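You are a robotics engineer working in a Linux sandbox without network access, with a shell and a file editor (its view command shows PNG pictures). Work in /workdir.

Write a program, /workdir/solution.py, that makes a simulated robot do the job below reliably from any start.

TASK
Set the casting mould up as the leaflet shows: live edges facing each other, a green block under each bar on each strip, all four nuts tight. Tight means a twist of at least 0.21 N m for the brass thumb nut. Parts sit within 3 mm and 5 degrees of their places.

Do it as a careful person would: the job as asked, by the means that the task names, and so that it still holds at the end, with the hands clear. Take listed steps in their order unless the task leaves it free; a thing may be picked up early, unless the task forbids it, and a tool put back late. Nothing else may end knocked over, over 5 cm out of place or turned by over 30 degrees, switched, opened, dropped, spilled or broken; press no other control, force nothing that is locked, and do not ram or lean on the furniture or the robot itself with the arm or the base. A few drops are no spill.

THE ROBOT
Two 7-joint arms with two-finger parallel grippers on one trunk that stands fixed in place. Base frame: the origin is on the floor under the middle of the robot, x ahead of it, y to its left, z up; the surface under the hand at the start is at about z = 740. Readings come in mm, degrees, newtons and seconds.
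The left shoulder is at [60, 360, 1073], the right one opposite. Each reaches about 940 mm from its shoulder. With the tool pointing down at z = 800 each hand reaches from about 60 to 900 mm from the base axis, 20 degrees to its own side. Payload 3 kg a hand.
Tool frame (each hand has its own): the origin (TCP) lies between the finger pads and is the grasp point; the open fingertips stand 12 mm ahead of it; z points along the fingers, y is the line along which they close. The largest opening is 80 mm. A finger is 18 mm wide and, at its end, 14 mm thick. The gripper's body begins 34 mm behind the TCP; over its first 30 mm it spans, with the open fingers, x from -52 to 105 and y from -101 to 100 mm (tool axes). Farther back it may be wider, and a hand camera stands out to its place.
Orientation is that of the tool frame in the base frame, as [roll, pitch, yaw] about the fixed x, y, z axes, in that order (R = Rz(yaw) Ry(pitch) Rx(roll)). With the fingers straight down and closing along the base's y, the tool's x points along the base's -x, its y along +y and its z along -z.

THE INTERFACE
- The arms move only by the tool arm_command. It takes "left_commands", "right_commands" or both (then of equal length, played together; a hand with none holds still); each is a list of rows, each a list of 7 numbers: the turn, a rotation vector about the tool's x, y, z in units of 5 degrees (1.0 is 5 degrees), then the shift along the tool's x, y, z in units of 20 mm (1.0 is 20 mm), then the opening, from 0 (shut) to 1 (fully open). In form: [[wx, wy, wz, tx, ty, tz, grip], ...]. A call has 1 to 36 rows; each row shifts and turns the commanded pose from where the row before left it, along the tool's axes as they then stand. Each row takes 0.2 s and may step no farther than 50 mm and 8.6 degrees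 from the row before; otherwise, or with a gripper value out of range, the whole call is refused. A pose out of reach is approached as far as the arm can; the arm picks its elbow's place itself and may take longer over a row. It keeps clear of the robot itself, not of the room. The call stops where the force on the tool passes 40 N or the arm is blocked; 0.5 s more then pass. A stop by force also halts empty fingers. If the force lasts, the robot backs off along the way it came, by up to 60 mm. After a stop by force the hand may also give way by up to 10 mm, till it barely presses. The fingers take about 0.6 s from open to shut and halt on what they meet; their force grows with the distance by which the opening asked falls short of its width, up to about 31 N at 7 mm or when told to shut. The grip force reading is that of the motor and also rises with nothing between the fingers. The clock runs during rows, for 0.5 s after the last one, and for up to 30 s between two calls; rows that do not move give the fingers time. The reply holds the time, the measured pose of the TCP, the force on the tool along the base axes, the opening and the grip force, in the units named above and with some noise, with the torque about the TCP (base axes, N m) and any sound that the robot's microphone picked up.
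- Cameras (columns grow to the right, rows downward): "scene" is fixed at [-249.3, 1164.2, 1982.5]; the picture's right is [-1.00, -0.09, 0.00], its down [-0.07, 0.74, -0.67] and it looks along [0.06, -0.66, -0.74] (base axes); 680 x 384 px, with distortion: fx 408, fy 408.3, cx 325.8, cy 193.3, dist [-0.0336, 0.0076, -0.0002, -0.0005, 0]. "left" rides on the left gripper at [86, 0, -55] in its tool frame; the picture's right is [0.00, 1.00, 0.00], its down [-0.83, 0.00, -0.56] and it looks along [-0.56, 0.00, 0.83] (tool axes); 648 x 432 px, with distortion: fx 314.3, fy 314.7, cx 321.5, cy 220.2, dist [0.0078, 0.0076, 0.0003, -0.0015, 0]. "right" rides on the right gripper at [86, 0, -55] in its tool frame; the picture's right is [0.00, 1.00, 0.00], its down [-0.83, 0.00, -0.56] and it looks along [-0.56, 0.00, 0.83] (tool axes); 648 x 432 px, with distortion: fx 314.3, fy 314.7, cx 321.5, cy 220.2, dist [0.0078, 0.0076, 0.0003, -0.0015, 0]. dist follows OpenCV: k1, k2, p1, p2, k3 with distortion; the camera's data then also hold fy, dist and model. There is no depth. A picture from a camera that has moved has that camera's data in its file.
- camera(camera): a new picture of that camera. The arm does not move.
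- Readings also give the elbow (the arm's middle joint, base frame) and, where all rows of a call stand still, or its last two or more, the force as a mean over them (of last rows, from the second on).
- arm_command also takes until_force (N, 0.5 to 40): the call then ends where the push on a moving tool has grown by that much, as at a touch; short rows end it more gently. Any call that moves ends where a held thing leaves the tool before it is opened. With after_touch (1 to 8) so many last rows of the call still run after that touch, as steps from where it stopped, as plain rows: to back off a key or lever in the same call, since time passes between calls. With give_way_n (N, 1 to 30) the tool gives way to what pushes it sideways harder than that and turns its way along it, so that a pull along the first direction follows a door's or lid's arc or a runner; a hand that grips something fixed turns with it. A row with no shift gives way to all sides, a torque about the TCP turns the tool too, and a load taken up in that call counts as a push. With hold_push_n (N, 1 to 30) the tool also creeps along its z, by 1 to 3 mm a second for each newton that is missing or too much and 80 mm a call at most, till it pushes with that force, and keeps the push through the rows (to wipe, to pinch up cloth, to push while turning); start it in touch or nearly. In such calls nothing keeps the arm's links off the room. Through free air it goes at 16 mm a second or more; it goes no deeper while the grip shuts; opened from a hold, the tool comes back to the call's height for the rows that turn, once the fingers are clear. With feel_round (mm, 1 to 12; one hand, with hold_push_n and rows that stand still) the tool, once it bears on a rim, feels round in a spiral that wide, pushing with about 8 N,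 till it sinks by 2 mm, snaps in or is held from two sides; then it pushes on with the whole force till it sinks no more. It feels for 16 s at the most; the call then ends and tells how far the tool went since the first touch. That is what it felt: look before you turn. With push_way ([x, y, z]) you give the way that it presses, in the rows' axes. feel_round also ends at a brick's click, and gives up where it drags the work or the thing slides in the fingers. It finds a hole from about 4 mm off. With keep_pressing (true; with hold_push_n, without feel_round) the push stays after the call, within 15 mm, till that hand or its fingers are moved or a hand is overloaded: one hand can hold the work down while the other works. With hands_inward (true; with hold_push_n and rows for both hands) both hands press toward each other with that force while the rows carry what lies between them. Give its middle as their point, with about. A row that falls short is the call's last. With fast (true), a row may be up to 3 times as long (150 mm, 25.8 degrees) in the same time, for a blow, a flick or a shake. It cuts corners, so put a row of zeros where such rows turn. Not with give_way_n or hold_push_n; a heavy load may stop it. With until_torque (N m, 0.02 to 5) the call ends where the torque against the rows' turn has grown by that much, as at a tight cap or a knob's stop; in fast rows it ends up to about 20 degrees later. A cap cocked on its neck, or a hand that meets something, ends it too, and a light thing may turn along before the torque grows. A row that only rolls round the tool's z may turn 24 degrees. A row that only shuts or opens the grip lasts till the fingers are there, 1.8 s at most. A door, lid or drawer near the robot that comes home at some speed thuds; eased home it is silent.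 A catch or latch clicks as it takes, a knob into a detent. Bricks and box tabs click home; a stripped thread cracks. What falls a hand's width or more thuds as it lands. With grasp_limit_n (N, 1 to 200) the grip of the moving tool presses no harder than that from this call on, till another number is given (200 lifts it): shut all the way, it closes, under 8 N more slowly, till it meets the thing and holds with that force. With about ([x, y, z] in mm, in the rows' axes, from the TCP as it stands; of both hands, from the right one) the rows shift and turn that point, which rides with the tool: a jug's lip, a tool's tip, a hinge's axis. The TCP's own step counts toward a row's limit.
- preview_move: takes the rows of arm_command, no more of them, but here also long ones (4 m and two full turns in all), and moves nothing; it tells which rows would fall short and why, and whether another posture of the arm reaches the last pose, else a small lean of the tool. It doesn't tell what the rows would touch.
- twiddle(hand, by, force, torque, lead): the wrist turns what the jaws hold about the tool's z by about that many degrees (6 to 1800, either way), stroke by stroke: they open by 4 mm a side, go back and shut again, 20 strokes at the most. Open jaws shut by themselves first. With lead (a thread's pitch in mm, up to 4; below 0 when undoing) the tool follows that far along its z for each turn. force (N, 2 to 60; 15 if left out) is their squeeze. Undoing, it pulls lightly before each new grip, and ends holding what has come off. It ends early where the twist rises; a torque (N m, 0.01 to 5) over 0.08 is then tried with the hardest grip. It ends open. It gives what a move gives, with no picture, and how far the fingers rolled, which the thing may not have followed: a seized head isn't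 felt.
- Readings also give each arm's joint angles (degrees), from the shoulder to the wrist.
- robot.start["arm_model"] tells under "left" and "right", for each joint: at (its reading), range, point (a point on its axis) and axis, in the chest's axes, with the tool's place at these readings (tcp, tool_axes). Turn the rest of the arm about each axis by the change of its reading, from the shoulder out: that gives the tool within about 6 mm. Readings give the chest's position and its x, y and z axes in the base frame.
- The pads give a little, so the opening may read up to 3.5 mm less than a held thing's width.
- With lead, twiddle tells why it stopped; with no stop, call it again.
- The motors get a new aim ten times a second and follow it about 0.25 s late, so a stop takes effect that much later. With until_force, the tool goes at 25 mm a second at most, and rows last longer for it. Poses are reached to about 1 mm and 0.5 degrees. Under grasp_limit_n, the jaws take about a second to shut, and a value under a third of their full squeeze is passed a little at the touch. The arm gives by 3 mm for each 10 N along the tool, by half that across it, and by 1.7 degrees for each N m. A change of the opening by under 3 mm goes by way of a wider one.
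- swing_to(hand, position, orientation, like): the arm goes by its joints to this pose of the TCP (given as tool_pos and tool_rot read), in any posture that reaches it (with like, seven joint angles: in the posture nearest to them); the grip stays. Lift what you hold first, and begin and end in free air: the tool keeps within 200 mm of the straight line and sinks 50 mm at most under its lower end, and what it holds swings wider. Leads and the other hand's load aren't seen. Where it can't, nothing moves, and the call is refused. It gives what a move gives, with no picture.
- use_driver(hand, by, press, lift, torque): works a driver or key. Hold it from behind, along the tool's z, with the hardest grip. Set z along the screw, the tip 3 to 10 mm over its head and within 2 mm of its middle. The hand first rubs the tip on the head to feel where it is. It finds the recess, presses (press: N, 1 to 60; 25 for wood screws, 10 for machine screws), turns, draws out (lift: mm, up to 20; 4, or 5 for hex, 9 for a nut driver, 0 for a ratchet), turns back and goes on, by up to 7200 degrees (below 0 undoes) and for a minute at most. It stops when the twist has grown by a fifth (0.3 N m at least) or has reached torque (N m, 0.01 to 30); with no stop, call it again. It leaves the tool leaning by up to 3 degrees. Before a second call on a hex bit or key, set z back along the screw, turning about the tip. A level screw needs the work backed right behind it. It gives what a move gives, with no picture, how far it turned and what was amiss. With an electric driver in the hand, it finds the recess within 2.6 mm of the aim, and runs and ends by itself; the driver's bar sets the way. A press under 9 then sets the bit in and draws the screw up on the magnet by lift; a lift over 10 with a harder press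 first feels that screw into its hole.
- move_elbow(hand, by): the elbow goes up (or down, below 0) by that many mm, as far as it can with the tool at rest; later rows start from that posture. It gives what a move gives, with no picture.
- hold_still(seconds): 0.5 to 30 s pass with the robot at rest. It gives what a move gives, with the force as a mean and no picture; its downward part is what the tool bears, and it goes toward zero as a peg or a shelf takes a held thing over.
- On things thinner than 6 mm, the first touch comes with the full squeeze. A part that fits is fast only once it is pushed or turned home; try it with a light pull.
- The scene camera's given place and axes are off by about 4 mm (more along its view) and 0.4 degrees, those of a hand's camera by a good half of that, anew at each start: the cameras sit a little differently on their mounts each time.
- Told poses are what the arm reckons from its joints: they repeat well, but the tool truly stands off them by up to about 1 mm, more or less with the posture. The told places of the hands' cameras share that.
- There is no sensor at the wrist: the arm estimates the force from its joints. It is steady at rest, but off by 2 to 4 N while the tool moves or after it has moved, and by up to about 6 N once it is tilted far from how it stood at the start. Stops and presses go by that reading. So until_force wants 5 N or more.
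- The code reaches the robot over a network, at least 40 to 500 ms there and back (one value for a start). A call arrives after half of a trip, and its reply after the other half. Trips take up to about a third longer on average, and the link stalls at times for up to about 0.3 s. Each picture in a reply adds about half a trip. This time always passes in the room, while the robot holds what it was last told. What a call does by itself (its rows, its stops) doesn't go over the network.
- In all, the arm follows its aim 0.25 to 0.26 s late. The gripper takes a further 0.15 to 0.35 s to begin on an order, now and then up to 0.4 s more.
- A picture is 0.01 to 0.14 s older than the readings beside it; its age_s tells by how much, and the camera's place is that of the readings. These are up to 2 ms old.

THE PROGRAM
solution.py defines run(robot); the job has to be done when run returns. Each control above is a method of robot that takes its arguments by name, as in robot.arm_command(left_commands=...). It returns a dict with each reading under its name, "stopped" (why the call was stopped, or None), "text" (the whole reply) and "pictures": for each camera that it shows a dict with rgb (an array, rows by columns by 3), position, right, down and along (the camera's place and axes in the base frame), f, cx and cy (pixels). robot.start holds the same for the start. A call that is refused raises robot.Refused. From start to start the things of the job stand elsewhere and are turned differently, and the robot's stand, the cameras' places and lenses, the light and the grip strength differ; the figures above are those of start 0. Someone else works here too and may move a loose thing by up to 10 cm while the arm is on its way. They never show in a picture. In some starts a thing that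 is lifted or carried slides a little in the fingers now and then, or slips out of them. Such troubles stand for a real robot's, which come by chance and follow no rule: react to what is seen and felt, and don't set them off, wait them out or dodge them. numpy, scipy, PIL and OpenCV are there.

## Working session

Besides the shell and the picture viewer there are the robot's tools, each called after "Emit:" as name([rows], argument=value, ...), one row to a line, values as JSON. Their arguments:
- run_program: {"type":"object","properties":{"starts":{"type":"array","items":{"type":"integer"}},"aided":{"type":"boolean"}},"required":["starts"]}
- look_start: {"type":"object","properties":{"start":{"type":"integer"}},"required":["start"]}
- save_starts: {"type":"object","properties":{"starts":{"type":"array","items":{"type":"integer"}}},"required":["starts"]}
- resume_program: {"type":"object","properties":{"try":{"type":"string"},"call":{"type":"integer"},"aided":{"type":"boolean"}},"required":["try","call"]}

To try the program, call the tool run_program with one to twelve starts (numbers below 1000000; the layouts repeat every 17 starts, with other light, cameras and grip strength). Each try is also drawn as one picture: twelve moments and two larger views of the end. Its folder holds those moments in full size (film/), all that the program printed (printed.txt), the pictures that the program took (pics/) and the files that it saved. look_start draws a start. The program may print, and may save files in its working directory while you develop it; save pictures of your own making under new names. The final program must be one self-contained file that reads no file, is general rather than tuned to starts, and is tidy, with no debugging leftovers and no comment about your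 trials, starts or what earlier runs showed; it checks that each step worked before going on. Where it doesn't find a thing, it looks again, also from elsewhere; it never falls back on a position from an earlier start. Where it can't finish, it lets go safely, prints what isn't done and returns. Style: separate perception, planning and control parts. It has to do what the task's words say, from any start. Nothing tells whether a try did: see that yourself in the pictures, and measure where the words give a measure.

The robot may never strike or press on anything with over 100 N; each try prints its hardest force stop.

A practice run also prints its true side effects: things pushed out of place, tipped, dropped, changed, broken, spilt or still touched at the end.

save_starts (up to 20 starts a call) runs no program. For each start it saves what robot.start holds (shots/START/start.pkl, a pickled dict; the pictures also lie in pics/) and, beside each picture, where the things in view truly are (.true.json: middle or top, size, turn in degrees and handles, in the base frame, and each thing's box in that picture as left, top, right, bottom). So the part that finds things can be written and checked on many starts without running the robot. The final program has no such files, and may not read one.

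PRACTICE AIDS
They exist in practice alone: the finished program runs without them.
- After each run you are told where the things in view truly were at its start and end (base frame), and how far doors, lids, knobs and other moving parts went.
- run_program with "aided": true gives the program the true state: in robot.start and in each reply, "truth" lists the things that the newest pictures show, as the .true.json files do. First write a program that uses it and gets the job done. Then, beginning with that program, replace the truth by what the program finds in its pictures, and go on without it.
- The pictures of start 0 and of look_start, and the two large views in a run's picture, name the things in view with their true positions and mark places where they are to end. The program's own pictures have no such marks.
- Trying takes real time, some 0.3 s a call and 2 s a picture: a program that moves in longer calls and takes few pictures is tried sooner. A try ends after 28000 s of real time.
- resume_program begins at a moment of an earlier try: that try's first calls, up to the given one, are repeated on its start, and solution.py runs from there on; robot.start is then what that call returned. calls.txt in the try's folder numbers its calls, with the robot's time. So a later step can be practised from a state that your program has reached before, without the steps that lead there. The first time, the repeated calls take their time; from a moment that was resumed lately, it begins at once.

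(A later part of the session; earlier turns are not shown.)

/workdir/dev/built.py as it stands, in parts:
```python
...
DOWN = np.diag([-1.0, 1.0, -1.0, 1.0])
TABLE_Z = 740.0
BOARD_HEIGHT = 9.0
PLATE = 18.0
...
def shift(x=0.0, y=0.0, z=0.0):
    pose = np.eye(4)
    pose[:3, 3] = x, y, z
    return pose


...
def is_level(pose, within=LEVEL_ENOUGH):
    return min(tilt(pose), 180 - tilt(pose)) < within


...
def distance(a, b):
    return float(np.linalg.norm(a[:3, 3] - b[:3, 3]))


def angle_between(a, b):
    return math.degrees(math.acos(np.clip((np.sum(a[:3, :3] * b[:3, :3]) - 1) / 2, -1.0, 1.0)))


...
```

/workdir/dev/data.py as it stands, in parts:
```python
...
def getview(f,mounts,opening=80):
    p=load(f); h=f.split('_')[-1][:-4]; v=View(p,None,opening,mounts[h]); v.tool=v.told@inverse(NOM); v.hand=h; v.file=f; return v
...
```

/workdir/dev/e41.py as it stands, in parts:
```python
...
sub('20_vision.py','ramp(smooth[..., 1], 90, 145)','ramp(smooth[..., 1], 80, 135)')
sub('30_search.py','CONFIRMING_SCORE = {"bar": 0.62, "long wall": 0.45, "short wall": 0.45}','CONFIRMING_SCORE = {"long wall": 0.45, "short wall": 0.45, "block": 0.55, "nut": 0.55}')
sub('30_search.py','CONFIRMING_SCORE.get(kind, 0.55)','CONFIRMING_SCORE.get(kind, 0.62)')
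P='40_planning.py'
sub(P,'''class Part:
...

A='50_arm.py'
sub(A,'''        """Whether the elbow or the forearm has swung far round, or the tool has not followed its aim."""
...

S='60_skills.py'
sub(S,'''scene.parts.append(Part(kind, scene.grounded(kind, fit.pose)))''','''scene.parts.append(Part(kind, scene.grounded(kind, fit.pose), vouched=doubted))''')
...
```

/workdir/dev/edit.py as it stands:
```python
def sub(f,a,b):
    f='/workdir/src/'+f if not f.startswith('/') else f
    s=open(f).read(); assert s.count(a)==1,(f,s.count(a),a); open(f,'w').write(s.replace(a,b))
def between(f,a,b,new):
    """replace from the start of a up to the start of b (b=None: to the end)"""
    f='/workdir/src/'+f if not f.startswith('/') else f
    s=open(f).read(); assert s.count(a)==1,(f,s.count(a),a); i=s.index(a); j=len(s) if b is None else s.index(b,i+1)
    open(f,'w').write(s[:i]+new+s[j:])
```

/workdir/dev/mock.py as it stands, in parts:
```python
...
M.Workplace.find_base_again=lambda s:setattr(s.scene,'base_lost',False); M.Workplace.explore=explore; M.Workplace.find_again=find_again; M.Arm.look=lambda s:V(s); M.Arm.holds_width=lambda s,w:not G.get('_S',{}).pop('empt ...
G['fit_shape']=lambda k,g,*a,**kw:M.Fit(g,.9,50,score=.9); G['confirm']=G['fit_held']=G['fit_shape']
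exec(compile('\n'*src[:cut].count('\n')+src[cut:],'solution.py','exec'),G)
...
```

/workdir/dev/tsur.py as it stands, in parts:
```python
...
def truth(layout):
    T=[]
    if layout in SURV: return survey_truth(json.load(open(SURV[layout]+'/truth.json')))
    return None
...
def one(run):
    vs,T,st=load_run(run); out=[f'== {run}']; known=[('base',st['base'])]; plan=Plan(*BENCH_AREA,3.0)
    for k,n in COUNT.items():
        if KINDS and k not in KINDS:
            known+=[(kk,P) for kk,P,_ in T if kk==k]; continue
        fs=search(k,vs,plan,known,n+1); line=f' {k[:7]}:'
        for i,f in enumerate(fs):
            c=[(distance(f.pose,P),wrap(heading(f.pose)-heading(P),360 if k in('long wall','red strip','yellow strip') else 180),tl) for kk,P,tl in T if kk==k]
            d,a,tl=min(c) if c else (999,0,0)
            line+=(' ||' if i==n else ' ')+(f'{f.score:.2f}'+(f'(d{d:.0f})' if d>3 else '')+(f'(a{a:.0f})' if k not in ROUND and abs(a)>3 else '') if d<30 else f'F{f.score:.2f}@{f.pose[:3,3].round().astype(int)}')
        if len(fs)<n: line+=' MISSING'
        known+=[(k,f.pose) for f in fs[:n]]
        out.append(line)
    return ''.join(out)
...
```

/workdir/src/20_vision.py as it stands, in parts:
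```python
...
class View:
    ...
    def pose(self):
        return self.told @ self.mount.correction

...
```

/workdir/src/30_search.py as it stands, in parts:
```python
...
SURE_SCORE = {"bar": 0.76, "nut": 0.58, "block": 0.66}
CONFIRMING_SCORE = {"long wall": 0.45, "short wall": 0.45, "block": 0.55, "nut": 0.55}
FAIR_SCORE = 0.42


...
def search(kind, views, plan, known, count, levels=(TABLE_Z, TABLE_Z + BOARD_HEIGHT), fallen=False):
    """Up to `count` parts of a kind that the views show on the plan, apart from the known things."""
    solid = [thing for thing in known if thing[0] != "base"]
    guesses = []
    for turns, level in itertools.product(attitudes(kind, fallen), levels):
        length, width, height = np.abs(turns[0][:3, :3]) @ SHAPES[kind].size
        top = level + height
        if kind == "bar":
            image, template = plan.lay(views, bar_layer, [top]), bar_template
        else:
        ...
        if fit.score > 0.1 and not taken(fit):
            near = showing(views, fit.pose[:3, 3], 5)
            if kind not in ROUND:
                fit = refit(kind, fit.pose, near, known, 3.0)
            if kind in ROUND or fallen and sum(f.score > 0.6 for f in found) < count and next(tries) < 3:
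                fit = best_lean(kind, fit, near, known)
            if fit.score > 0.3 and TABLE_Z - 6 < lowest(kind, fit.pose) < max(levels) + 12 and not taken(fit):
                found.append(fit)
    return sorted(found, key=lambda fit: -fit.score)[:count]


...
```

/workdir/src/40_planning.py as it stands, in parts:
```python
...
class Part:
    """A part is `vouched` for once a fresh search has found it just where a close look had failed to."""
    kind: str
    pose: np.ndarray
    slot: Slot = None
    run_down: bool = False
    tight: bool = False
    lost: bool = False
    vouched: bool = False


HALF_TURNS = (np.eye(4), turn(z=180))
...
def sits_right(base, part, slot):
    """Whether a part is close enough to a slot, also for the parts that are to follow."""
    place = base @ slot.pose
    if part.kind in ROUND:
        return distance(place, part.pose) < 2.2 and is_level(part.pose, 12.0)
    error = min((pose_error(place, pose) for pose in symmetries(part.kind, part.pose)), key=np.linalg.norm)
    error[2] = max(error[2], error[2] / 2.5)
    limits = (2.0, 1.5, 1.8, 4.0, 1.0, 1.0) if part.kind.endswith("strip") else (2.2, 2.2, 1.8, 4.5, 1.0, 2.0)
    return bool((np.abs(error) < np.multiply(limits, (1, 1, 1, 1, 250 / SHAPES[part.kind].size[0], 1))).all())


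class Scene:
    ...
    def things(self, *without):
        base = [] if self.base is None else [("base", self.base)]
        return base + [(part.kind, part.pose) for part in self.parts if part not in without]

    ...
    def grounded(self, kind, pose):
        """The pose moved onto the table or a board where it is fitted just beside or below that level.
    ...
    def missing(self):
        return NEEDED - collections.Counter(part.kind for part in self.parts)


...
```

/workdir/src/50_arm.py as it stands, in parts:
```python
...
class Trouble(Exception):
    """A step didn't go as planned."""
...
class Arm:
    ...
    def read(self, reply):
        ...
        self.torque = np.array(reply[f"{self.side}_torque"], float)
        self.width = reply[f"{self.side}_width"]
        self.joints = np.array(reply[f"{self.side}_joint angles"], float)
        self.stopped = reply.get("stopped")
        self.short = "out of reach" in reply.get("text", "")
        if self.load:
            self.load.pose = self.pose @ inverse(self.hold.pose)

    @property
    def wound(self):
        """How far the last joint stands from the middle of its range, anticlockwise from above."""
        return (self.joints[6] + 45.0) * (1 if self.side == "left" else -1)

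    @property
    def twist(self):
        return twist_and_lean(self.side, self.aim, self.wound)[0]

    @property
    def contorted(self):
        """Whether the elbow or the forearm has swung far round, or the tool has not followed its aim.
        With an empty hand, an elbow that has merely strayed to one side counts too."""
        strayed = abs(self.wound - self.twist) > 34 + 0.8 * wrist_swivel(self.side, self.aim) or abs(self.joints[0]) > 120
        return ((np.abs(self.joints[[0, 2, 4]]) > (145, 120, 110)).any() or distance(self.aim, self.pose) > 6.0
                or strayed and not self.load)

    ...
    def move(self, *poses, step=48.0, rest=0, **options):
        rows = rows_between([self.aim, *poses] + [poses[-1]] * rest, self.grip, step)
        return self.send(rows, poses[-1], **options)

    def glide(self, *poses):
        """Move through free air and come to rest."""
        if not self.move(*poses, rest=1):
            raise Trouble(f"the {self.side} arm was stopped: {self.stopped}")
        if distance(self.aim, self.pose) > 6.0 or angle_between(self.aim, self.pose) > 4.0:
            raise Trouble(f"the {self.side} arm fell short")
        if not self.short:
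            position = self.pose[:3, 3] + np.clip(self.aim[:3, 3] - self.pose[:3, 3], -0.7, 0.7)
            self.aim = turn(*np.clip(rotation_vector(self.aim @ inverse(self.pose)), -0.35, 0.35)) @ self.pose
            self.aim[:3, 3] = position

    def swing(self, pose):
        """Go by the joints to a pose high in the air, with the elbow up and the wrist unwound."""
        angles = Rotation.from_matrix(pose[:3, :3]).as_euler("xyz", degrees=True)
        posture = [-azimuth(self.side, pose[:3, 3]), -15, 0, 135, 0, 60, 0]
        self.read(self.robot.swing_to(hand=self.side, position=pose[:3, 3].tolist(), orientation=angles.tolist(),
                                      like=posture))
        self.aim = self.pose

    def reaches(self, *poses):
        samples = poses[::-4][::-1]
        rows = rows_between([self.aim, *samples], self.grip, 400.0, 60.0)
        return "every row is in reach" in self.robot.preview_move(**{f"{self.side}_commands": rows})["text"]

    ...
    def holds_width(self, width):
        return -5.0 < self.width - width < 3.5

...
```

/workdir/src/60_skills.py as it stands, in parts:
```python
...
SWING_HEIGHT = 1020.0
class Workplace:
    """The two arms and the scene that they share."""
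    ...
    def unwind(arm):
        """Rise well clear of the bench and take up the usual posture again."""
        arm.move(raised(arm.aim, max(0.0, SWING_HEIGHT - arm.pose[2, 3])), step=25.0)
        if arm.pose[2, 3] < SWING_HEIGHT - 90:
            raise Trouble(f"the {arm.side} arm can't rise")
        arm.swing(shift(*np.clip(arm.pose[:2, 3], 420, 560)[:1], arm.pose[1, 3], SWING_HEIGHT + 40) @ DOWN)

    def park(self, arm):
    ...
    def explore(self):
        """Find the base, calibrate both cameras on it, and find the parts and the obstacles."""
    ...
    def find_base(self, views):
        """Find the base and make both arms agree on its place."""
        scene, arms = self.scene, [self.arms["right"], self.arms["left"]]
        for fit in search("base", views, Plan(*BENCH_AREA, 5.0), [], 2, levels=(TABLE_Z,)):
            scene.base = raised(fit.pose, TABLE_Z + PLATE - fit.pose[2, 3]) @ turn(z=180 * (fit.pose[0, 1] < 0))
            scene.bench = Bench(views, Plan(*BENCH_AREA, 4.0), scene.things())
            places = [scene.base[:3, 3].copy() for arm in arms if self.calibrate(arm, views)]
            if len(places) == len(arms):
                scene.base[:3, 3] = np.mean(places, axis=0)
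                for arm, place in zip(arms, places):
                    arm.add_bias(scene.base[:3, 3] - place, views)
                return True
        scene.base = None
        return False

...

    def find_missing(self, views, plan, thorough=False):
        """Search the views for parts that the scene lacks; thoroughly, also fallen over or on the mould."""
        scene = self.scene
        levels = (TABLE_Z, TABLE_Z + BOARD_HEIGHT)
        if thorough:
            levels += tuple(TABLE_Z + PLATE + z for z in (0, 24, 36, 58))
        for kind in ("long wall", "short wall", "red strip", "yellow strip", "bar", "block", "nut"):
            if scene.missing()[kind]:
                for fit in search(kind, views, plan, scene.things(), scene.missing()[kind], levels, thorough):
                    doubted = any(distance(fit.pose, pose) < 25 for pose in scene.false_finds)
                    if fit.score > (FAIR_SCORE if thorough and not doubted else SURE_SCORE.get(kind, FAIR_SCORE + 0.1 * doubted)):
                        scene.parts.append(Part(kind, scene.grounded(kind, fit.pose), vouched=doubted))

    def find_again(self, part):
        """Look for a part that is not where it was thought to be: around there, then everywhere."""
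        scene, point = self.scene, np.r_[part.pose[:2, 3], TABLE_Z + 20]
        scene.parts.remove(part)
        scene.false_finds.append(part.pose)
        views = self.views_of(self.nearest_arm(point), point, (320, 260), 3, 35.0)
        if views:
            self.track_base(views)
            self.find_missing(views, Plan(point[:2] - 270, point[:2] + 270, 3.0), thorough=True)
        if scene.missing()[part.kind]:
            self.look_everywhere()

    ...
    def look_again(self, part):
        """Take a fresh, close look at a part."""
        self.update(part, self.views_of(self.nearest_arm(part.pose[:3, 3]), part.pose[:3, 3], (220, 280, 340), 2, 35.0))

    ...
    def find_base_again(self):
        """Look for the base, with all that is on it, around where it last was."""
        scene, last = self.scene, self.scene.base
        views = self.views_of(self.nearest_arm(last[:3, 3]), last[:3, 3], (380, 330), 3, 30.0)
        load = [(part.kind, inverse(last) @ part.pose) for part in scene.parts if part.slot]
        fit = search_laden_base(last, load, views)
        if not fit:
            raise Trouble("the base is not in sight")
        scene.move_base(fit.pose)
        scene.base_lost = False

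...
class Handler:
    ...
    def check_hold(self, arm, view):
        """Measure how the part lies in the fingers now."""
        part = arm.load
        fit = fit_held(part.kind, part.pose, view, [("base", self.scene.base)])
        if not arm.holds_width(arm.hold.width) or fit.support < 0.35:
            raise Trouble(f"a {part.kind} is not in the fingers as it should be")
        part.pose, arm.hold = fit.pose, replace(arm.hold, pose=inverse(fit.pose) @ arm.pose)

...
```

```bash
cd /workdir/dev && python3 - <<'E'
from edit import *
between('60_skills.py','    def find_missing(','    def find_again(','''    def find_missing(self, views, plan, thorough=False):
        """Search the views for parts that the scene lacks; thoroughly, also faint ones, fallen over or on the mould.
        Where a close look has failed before, only a sure find counts."""
        scene = self.scene
        levels = (TABLE_Z, TABLE_Z + BOARD_HEIGHT)
        if thorough:
            levels += tuple(TABLE_Z + PLATE + z for z in (0, 24, 36, 58))
        for kind in ("long wall", "short wall", "red strip", "yellow strip", "bar", "block", "nut"):
            if not scene.missing()[kind]:
                continue
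            for fit in search(kind, views, plan, scene.things(), scene.missing()[kind], levels, thorough):
                doubted = any(distance(fit.pose, pose) < 25 for pose in scene.false_finds)
                sure = fit.score > SURE_SCORE.get(kind, 0.42) + 0.1 * (doubted and kind not in SURE_SCORE)
                if scene.missing()[kind] and (sure or thorough and not doubted and fit.score > FAINT_SCORE.get(kind, 0.3)):
                    scene.parts.append(Part(kind, scene.grounded(kind, fit.pose), vouched=doubted))

''')
sub('30_search.py','FAIR_SCORE = 0.42\n','FAINT_SCORE = {"bar": 0.55, "nut": 0.38, "block": 0.38}\n')
sub('30_search.py','''    """Up to `count` parts of a kind that the views show on the plan, apart from the known things."""''','''    """The candidates for `count` parts of a kind that the views show on the plan, apart from the known things.
    The best come first."""''')
sub('30_search.py','''    return sorted(found, key=lambda fit: -fit.score)[:count]''','''    return sorted(found, key=lambda fit: -fit.score)''')
sub('60_skills.py','''[], 2, levels=(TABLE_Z,)):''','''[], 2, levels=(TABLE_Z,))[:2]:''')
sub('60_skills.py','''                if not fit:
                    self.look_again(part)
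''','''                if not fit or not sits_right(scene.base, part, part.slot):
                    self.look_again(part)
''')
sub('60_skills.py','''        if not arm.holds_width(arm.hold.width) or fit.support < 0.35:
''','''        if not arm.holds_width(arm.hold.width) or fit.support < (0.15 if part.hard_to_see else 0.33):
            part.hard_to_see = True
''')
sub('40_planning.py','''    """A part is `vouched` for once a fresh search has found it just where a close look had failed to."""''','''    """A part is `vouched` for once a fresh search has found it just where a close look had failed to,
    and `hard_to_see` once a picture has failed to show it between the fingers."""''')
sub('40_planning.py','''    vouched: bool = False
''','''    vouched: bool = False
    hard_to_see: bool = False
''')
sub('60_skills.py','''        """Rise well clear of the bench and take up the usual posture again."""''','''        """Rise well clear of the bench and take up the usual posture again, if the joints find a way to it."""''')
sub('60_skills.py','''        arm.swing(shift(*np.clip(arm.pose[:2, 3], 420, 560)[:1], arm.pose[1, 3], SWING_HEIGHT + 40) @ DOWN)
''','''        x, y = np.clip(arm.pose[0, 3], 420, 560), arm.pose[1, 3]
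        for point in ((x, y, SWING_HEIGHT + 40), (x, y, SWING_HEIGHT + 120), (600, 0.8 * y, SWING_HEIGHT + 80)):
            if arm.swing(shift(*point) @ DOWN):
                break
''')
sub('50_arm.py','''        """Go by the joints to a pose high in the air, with the elbow up and the wrist unwound."""''','''        """Go by the joints to a pose high in the air, with the elbow up and the wrist unwound; False if refused."""''')
sub('50_arm.py','''        self.read(self.robot.swing_to(hand=self.side, position=pose[:3, 3].tolist(), orientation=angles.tolist(),
                                      like=posture))
        self.aim = self.pose
''','''        try:
            self.read(self.robot.swing_to(hand=self.side, position=pose[:3, 3].tolist(), orientation=angles.tolist(),
                                          like=posture))
        except self.robot.Refused:
            return False
        self.aim = self.pose
        return True
''')
sub('50_arm.py','''        if not self.move(*poses, rest=1):
            raise Trouble(f"the {self.side} arm was stopped: {self.stopped}")
        if distance(self.aim, self.pose) > 6.0 or angle_between(self.aim, self.pose) > 4.0:
            raise''','''        if not self.move(*poses, rest=1) or self.lags and not self.move(self.aim, rest=2):
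            raise Trouble(f"the {self.side} arm was stopped: {self.stopped}")
        if self.lags:
            raise''')
sub('50_arm.py','''    @property
    def contorted(self):''','''    @property
    def lags(self):
        return distance(self.aim, self.pose) > 6.0 or angle_between(self.aim, self.pose) > 4.0

    @property
    def contorted(self):''')
sub('50_arm.py','''        return ((np.abs(self.joints[[0, 2, 4]]) > (145, 120, 110)).any() or distance(self.aim, self.pose) > 6.0
                or strayed and not self.load)''','''        return ((np.abs(self.joints[[0, 2, 4]]) > (145, 120, 110)).any() or distance(self.aim, self.pose) > 6.0
                or strayed and not self.load)''')
sub('40_planning.py','''        return distance(place, part.pose) < 2.2 and is_level(part.pose, 12.0)''','''        return np.linalg.norm((part.pose - place)[:3, 3] * (1, 1, 0.6)) < 2.2 and is_level(part.pose, 12.0)''')
E
sed -i 's/fs=search(k,vs,plan,known,n+1);/fs=search(k,vs,plan,known,n)[:n+1];/' tsur.py
cd .. && dev/build.sh dev/log.py && cd dev && ls /tmp/known*.pkl | wc -l && for l in 4 6; do timeout 250 python3 mock.py $l 2>&1 | tail -3; done
cat > t39.py <<'E'
# run the real explore() on recorded pictures
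from tsur import *
run=sys.argv[1]
fs=[f for f in sorted(glob.glob(f'/workdir/runs/{run}/pics/*.png')) if 'scene' not in f and '/000' not in f]
class Bot:
    start={h+k:v for h in('left','right') for k,v in (('_tool_pos',[500,0,1000]),('_tool_rot',[180,0,180]),('_force',[0]*3),('_torque',[0]*3),('_width',80),('_joint angles',[0]*7))}
W=Workplace(Bot()); M={h:a.mount for h,a in W.arms.items()}; it=iter(fs)
W.survey=lambda places:[getview(next(it),M) for _ in places]
W.views_of=lambda *a,**k:[getview(next(it),M) for _ in range(3)]
W.explore(); T=truth(int(run.split('start')[1])%17)
print(run,{h:(m.gains,m.bias) for h,m in M.items()},W.scene.missing(),W.scene.base[:3,3])
print(' ',[(p.kind[:7],round(min((distance(p.pose,P) for k,P,_ in T if k==p.kind),default=-1),1)) for p in W.scene.parts])
E
python3 t39.py 032_start39 & python3 t39.py 032_start46; wait;  python3 t39.py 032_start36 & python3 t39.py 032_start41; wait
```

```text
16
[75|110] END 14:38:24
                                                                                                                                                                                                                                                                                                                                                                                                                                                                                                                                                                                                                                                                                                                                                                                                                                                                                                                                                                                                                                                                                                                                                                                                                                                                                                                                                                                                                                                                                         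                                                                                                                                                                                                                                                                                                                                                                                                                                                                                   
sim 110 real 4
[13|19] END 14:38:28
                                                                                                                                                                                                                                                                                                                                                                                                                                                                                                                                                                                                                                                                                                                                                                                                                                                                                                                                                                                                                                                                                                                                                                                                                                                                                                                                                                                                                                                                                                                                                                                                                                                                                                                                                                                                                                                                                                                                                                        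    
sim 19 real 1
032_start46 {'left': (array([0.94, 1.01, 1.07]), array([-0.12,  0.41,  0.39])), 'right': (array([0.93, 1.14, 1.29]), array([ 0.12, -0.41, -0.39]))} Counter() [471.89  27.66 757.64]
  [('long wa', 0.5), ('long wa', 1.0), ('short w', 0.9), ('short w', 0.5), ('red str', 0.3), ('yellow ', 0.8), ('bar', 0.3), ('bar', 1.0), ('block', 0.6), ('block', 0.5), ('block', 8.4), ('block', 0.6), ('nut', 142.5), ('nut', 0.6), ('nut', 1.6), ('nut', 1.1)]
032_start39 {'left': (array([0.88, 0.92, 1.02]), array([ 1.06, -0.71, -0.11])), 'right': (array([1.59, 1.58, 1.65]), array([-1.06,  0.71,  0.11]))} Counter() [573.35 130.73 758.64]
  [('long wa', 0.6), ('long wa', 0.7), ('short w', 1.3), ('short w', 1.6), ('red str', 0.9), ('yellow ', 1.1), ('bar', 1.3), ('bar', 1.2), ('block', 1.3), ('block', 0.9), ('block', 1.1), ('block', 1.1), ('nut', 1.4), ('nut', 2.1), ('nut', 0.7), ('nut', 1.8)]
032_start36 {'left': (array([0.88, 0.91, 0.93]), array([-0.07, -0.46,  0.4 ])), 'right': (array([0.95, 1.01, 1.06]), array([ 0.07,  0.46, -0.4 ]))} Counter() [634.58  -5.95 758.14]
  [('long wa', 0.2), ('long wa', 0.4), ('short w', 0.7), ('short w', 0.6), ('red str', 0.6), ('yellow ', 0.5), ('bar', 0.4), ('bar', 0.4), ('block', 0.6), ('block', 0.5), ('block', 0.5), ('block', 0.6), ('nut', 0.9), ('nut', 0.9), ('nut', 1.0), ('nut', 1.0)]
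032_start41 {'left': (array([0.96, 0.99, 1.05]), array([-0.38,  0.92,  0.55])), 'right': (array([1.1 , 1.16, 1.22]), array([ 0.38, -0.92, -0.55]))} Counter() [530.04  80.73 758.11]
  [('long wa', 0.7), ('long wa', 0.8), ('short w', 1.2), ('short w', 0.9), ('red str', 0.7), ('yellow ', 1.2), ('bar', 1.5), ('bar', 1.3), ('block', 0.5), ('block', 1.0), ('block', 0.9), ('block', 1.0), ('nut', 1.0), ('nut', 1.3), ('nut', 2.9), ('nut', 1.1)]
```

```bash
cd /workdir/dev && sed -i "s/G\['confirm'\]=G\['fit_held'\]=G\['fit_shape'\]/G['confirm']=G['fit_held']=G['fit_shape']; G['refit_base']=lambda g,*a:M.Fit(g,.9,50,score=.9)/" mock.py && (timeout 500 python3 mock.py 4 2>&1 | grep -v '^ *$' | tail -4 & timeout 500 python3 mock.py 6 2>&1 | grep -v '^ *$' | tail -4; wait); python3 -m pyflakes built.py 2>&1 | head
```

```text
[471|808]   roll 30 tw -6/-6 z 833.0 w 28.0 F [0. 0. 0.] Tz 0.00 
The mould is set up and all four nuts are tight.
[479|823] END 14:39:35
sim 823 real 15
[442|796]   roll 30 tw 6/6 z 833.0 w 28.0 F [0. 0. 0.] Tz 0.00 
The mould is set up and all four nuts are tight.
[450|810] END 14:39:40
sim 810 real 20
python3.13: No module named pyflakes
```

```bash
cd /workdir && mkdir -p dev/bak/v7 && cp src/*.py dev/bak/v7/
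```

```text
(no output)
```

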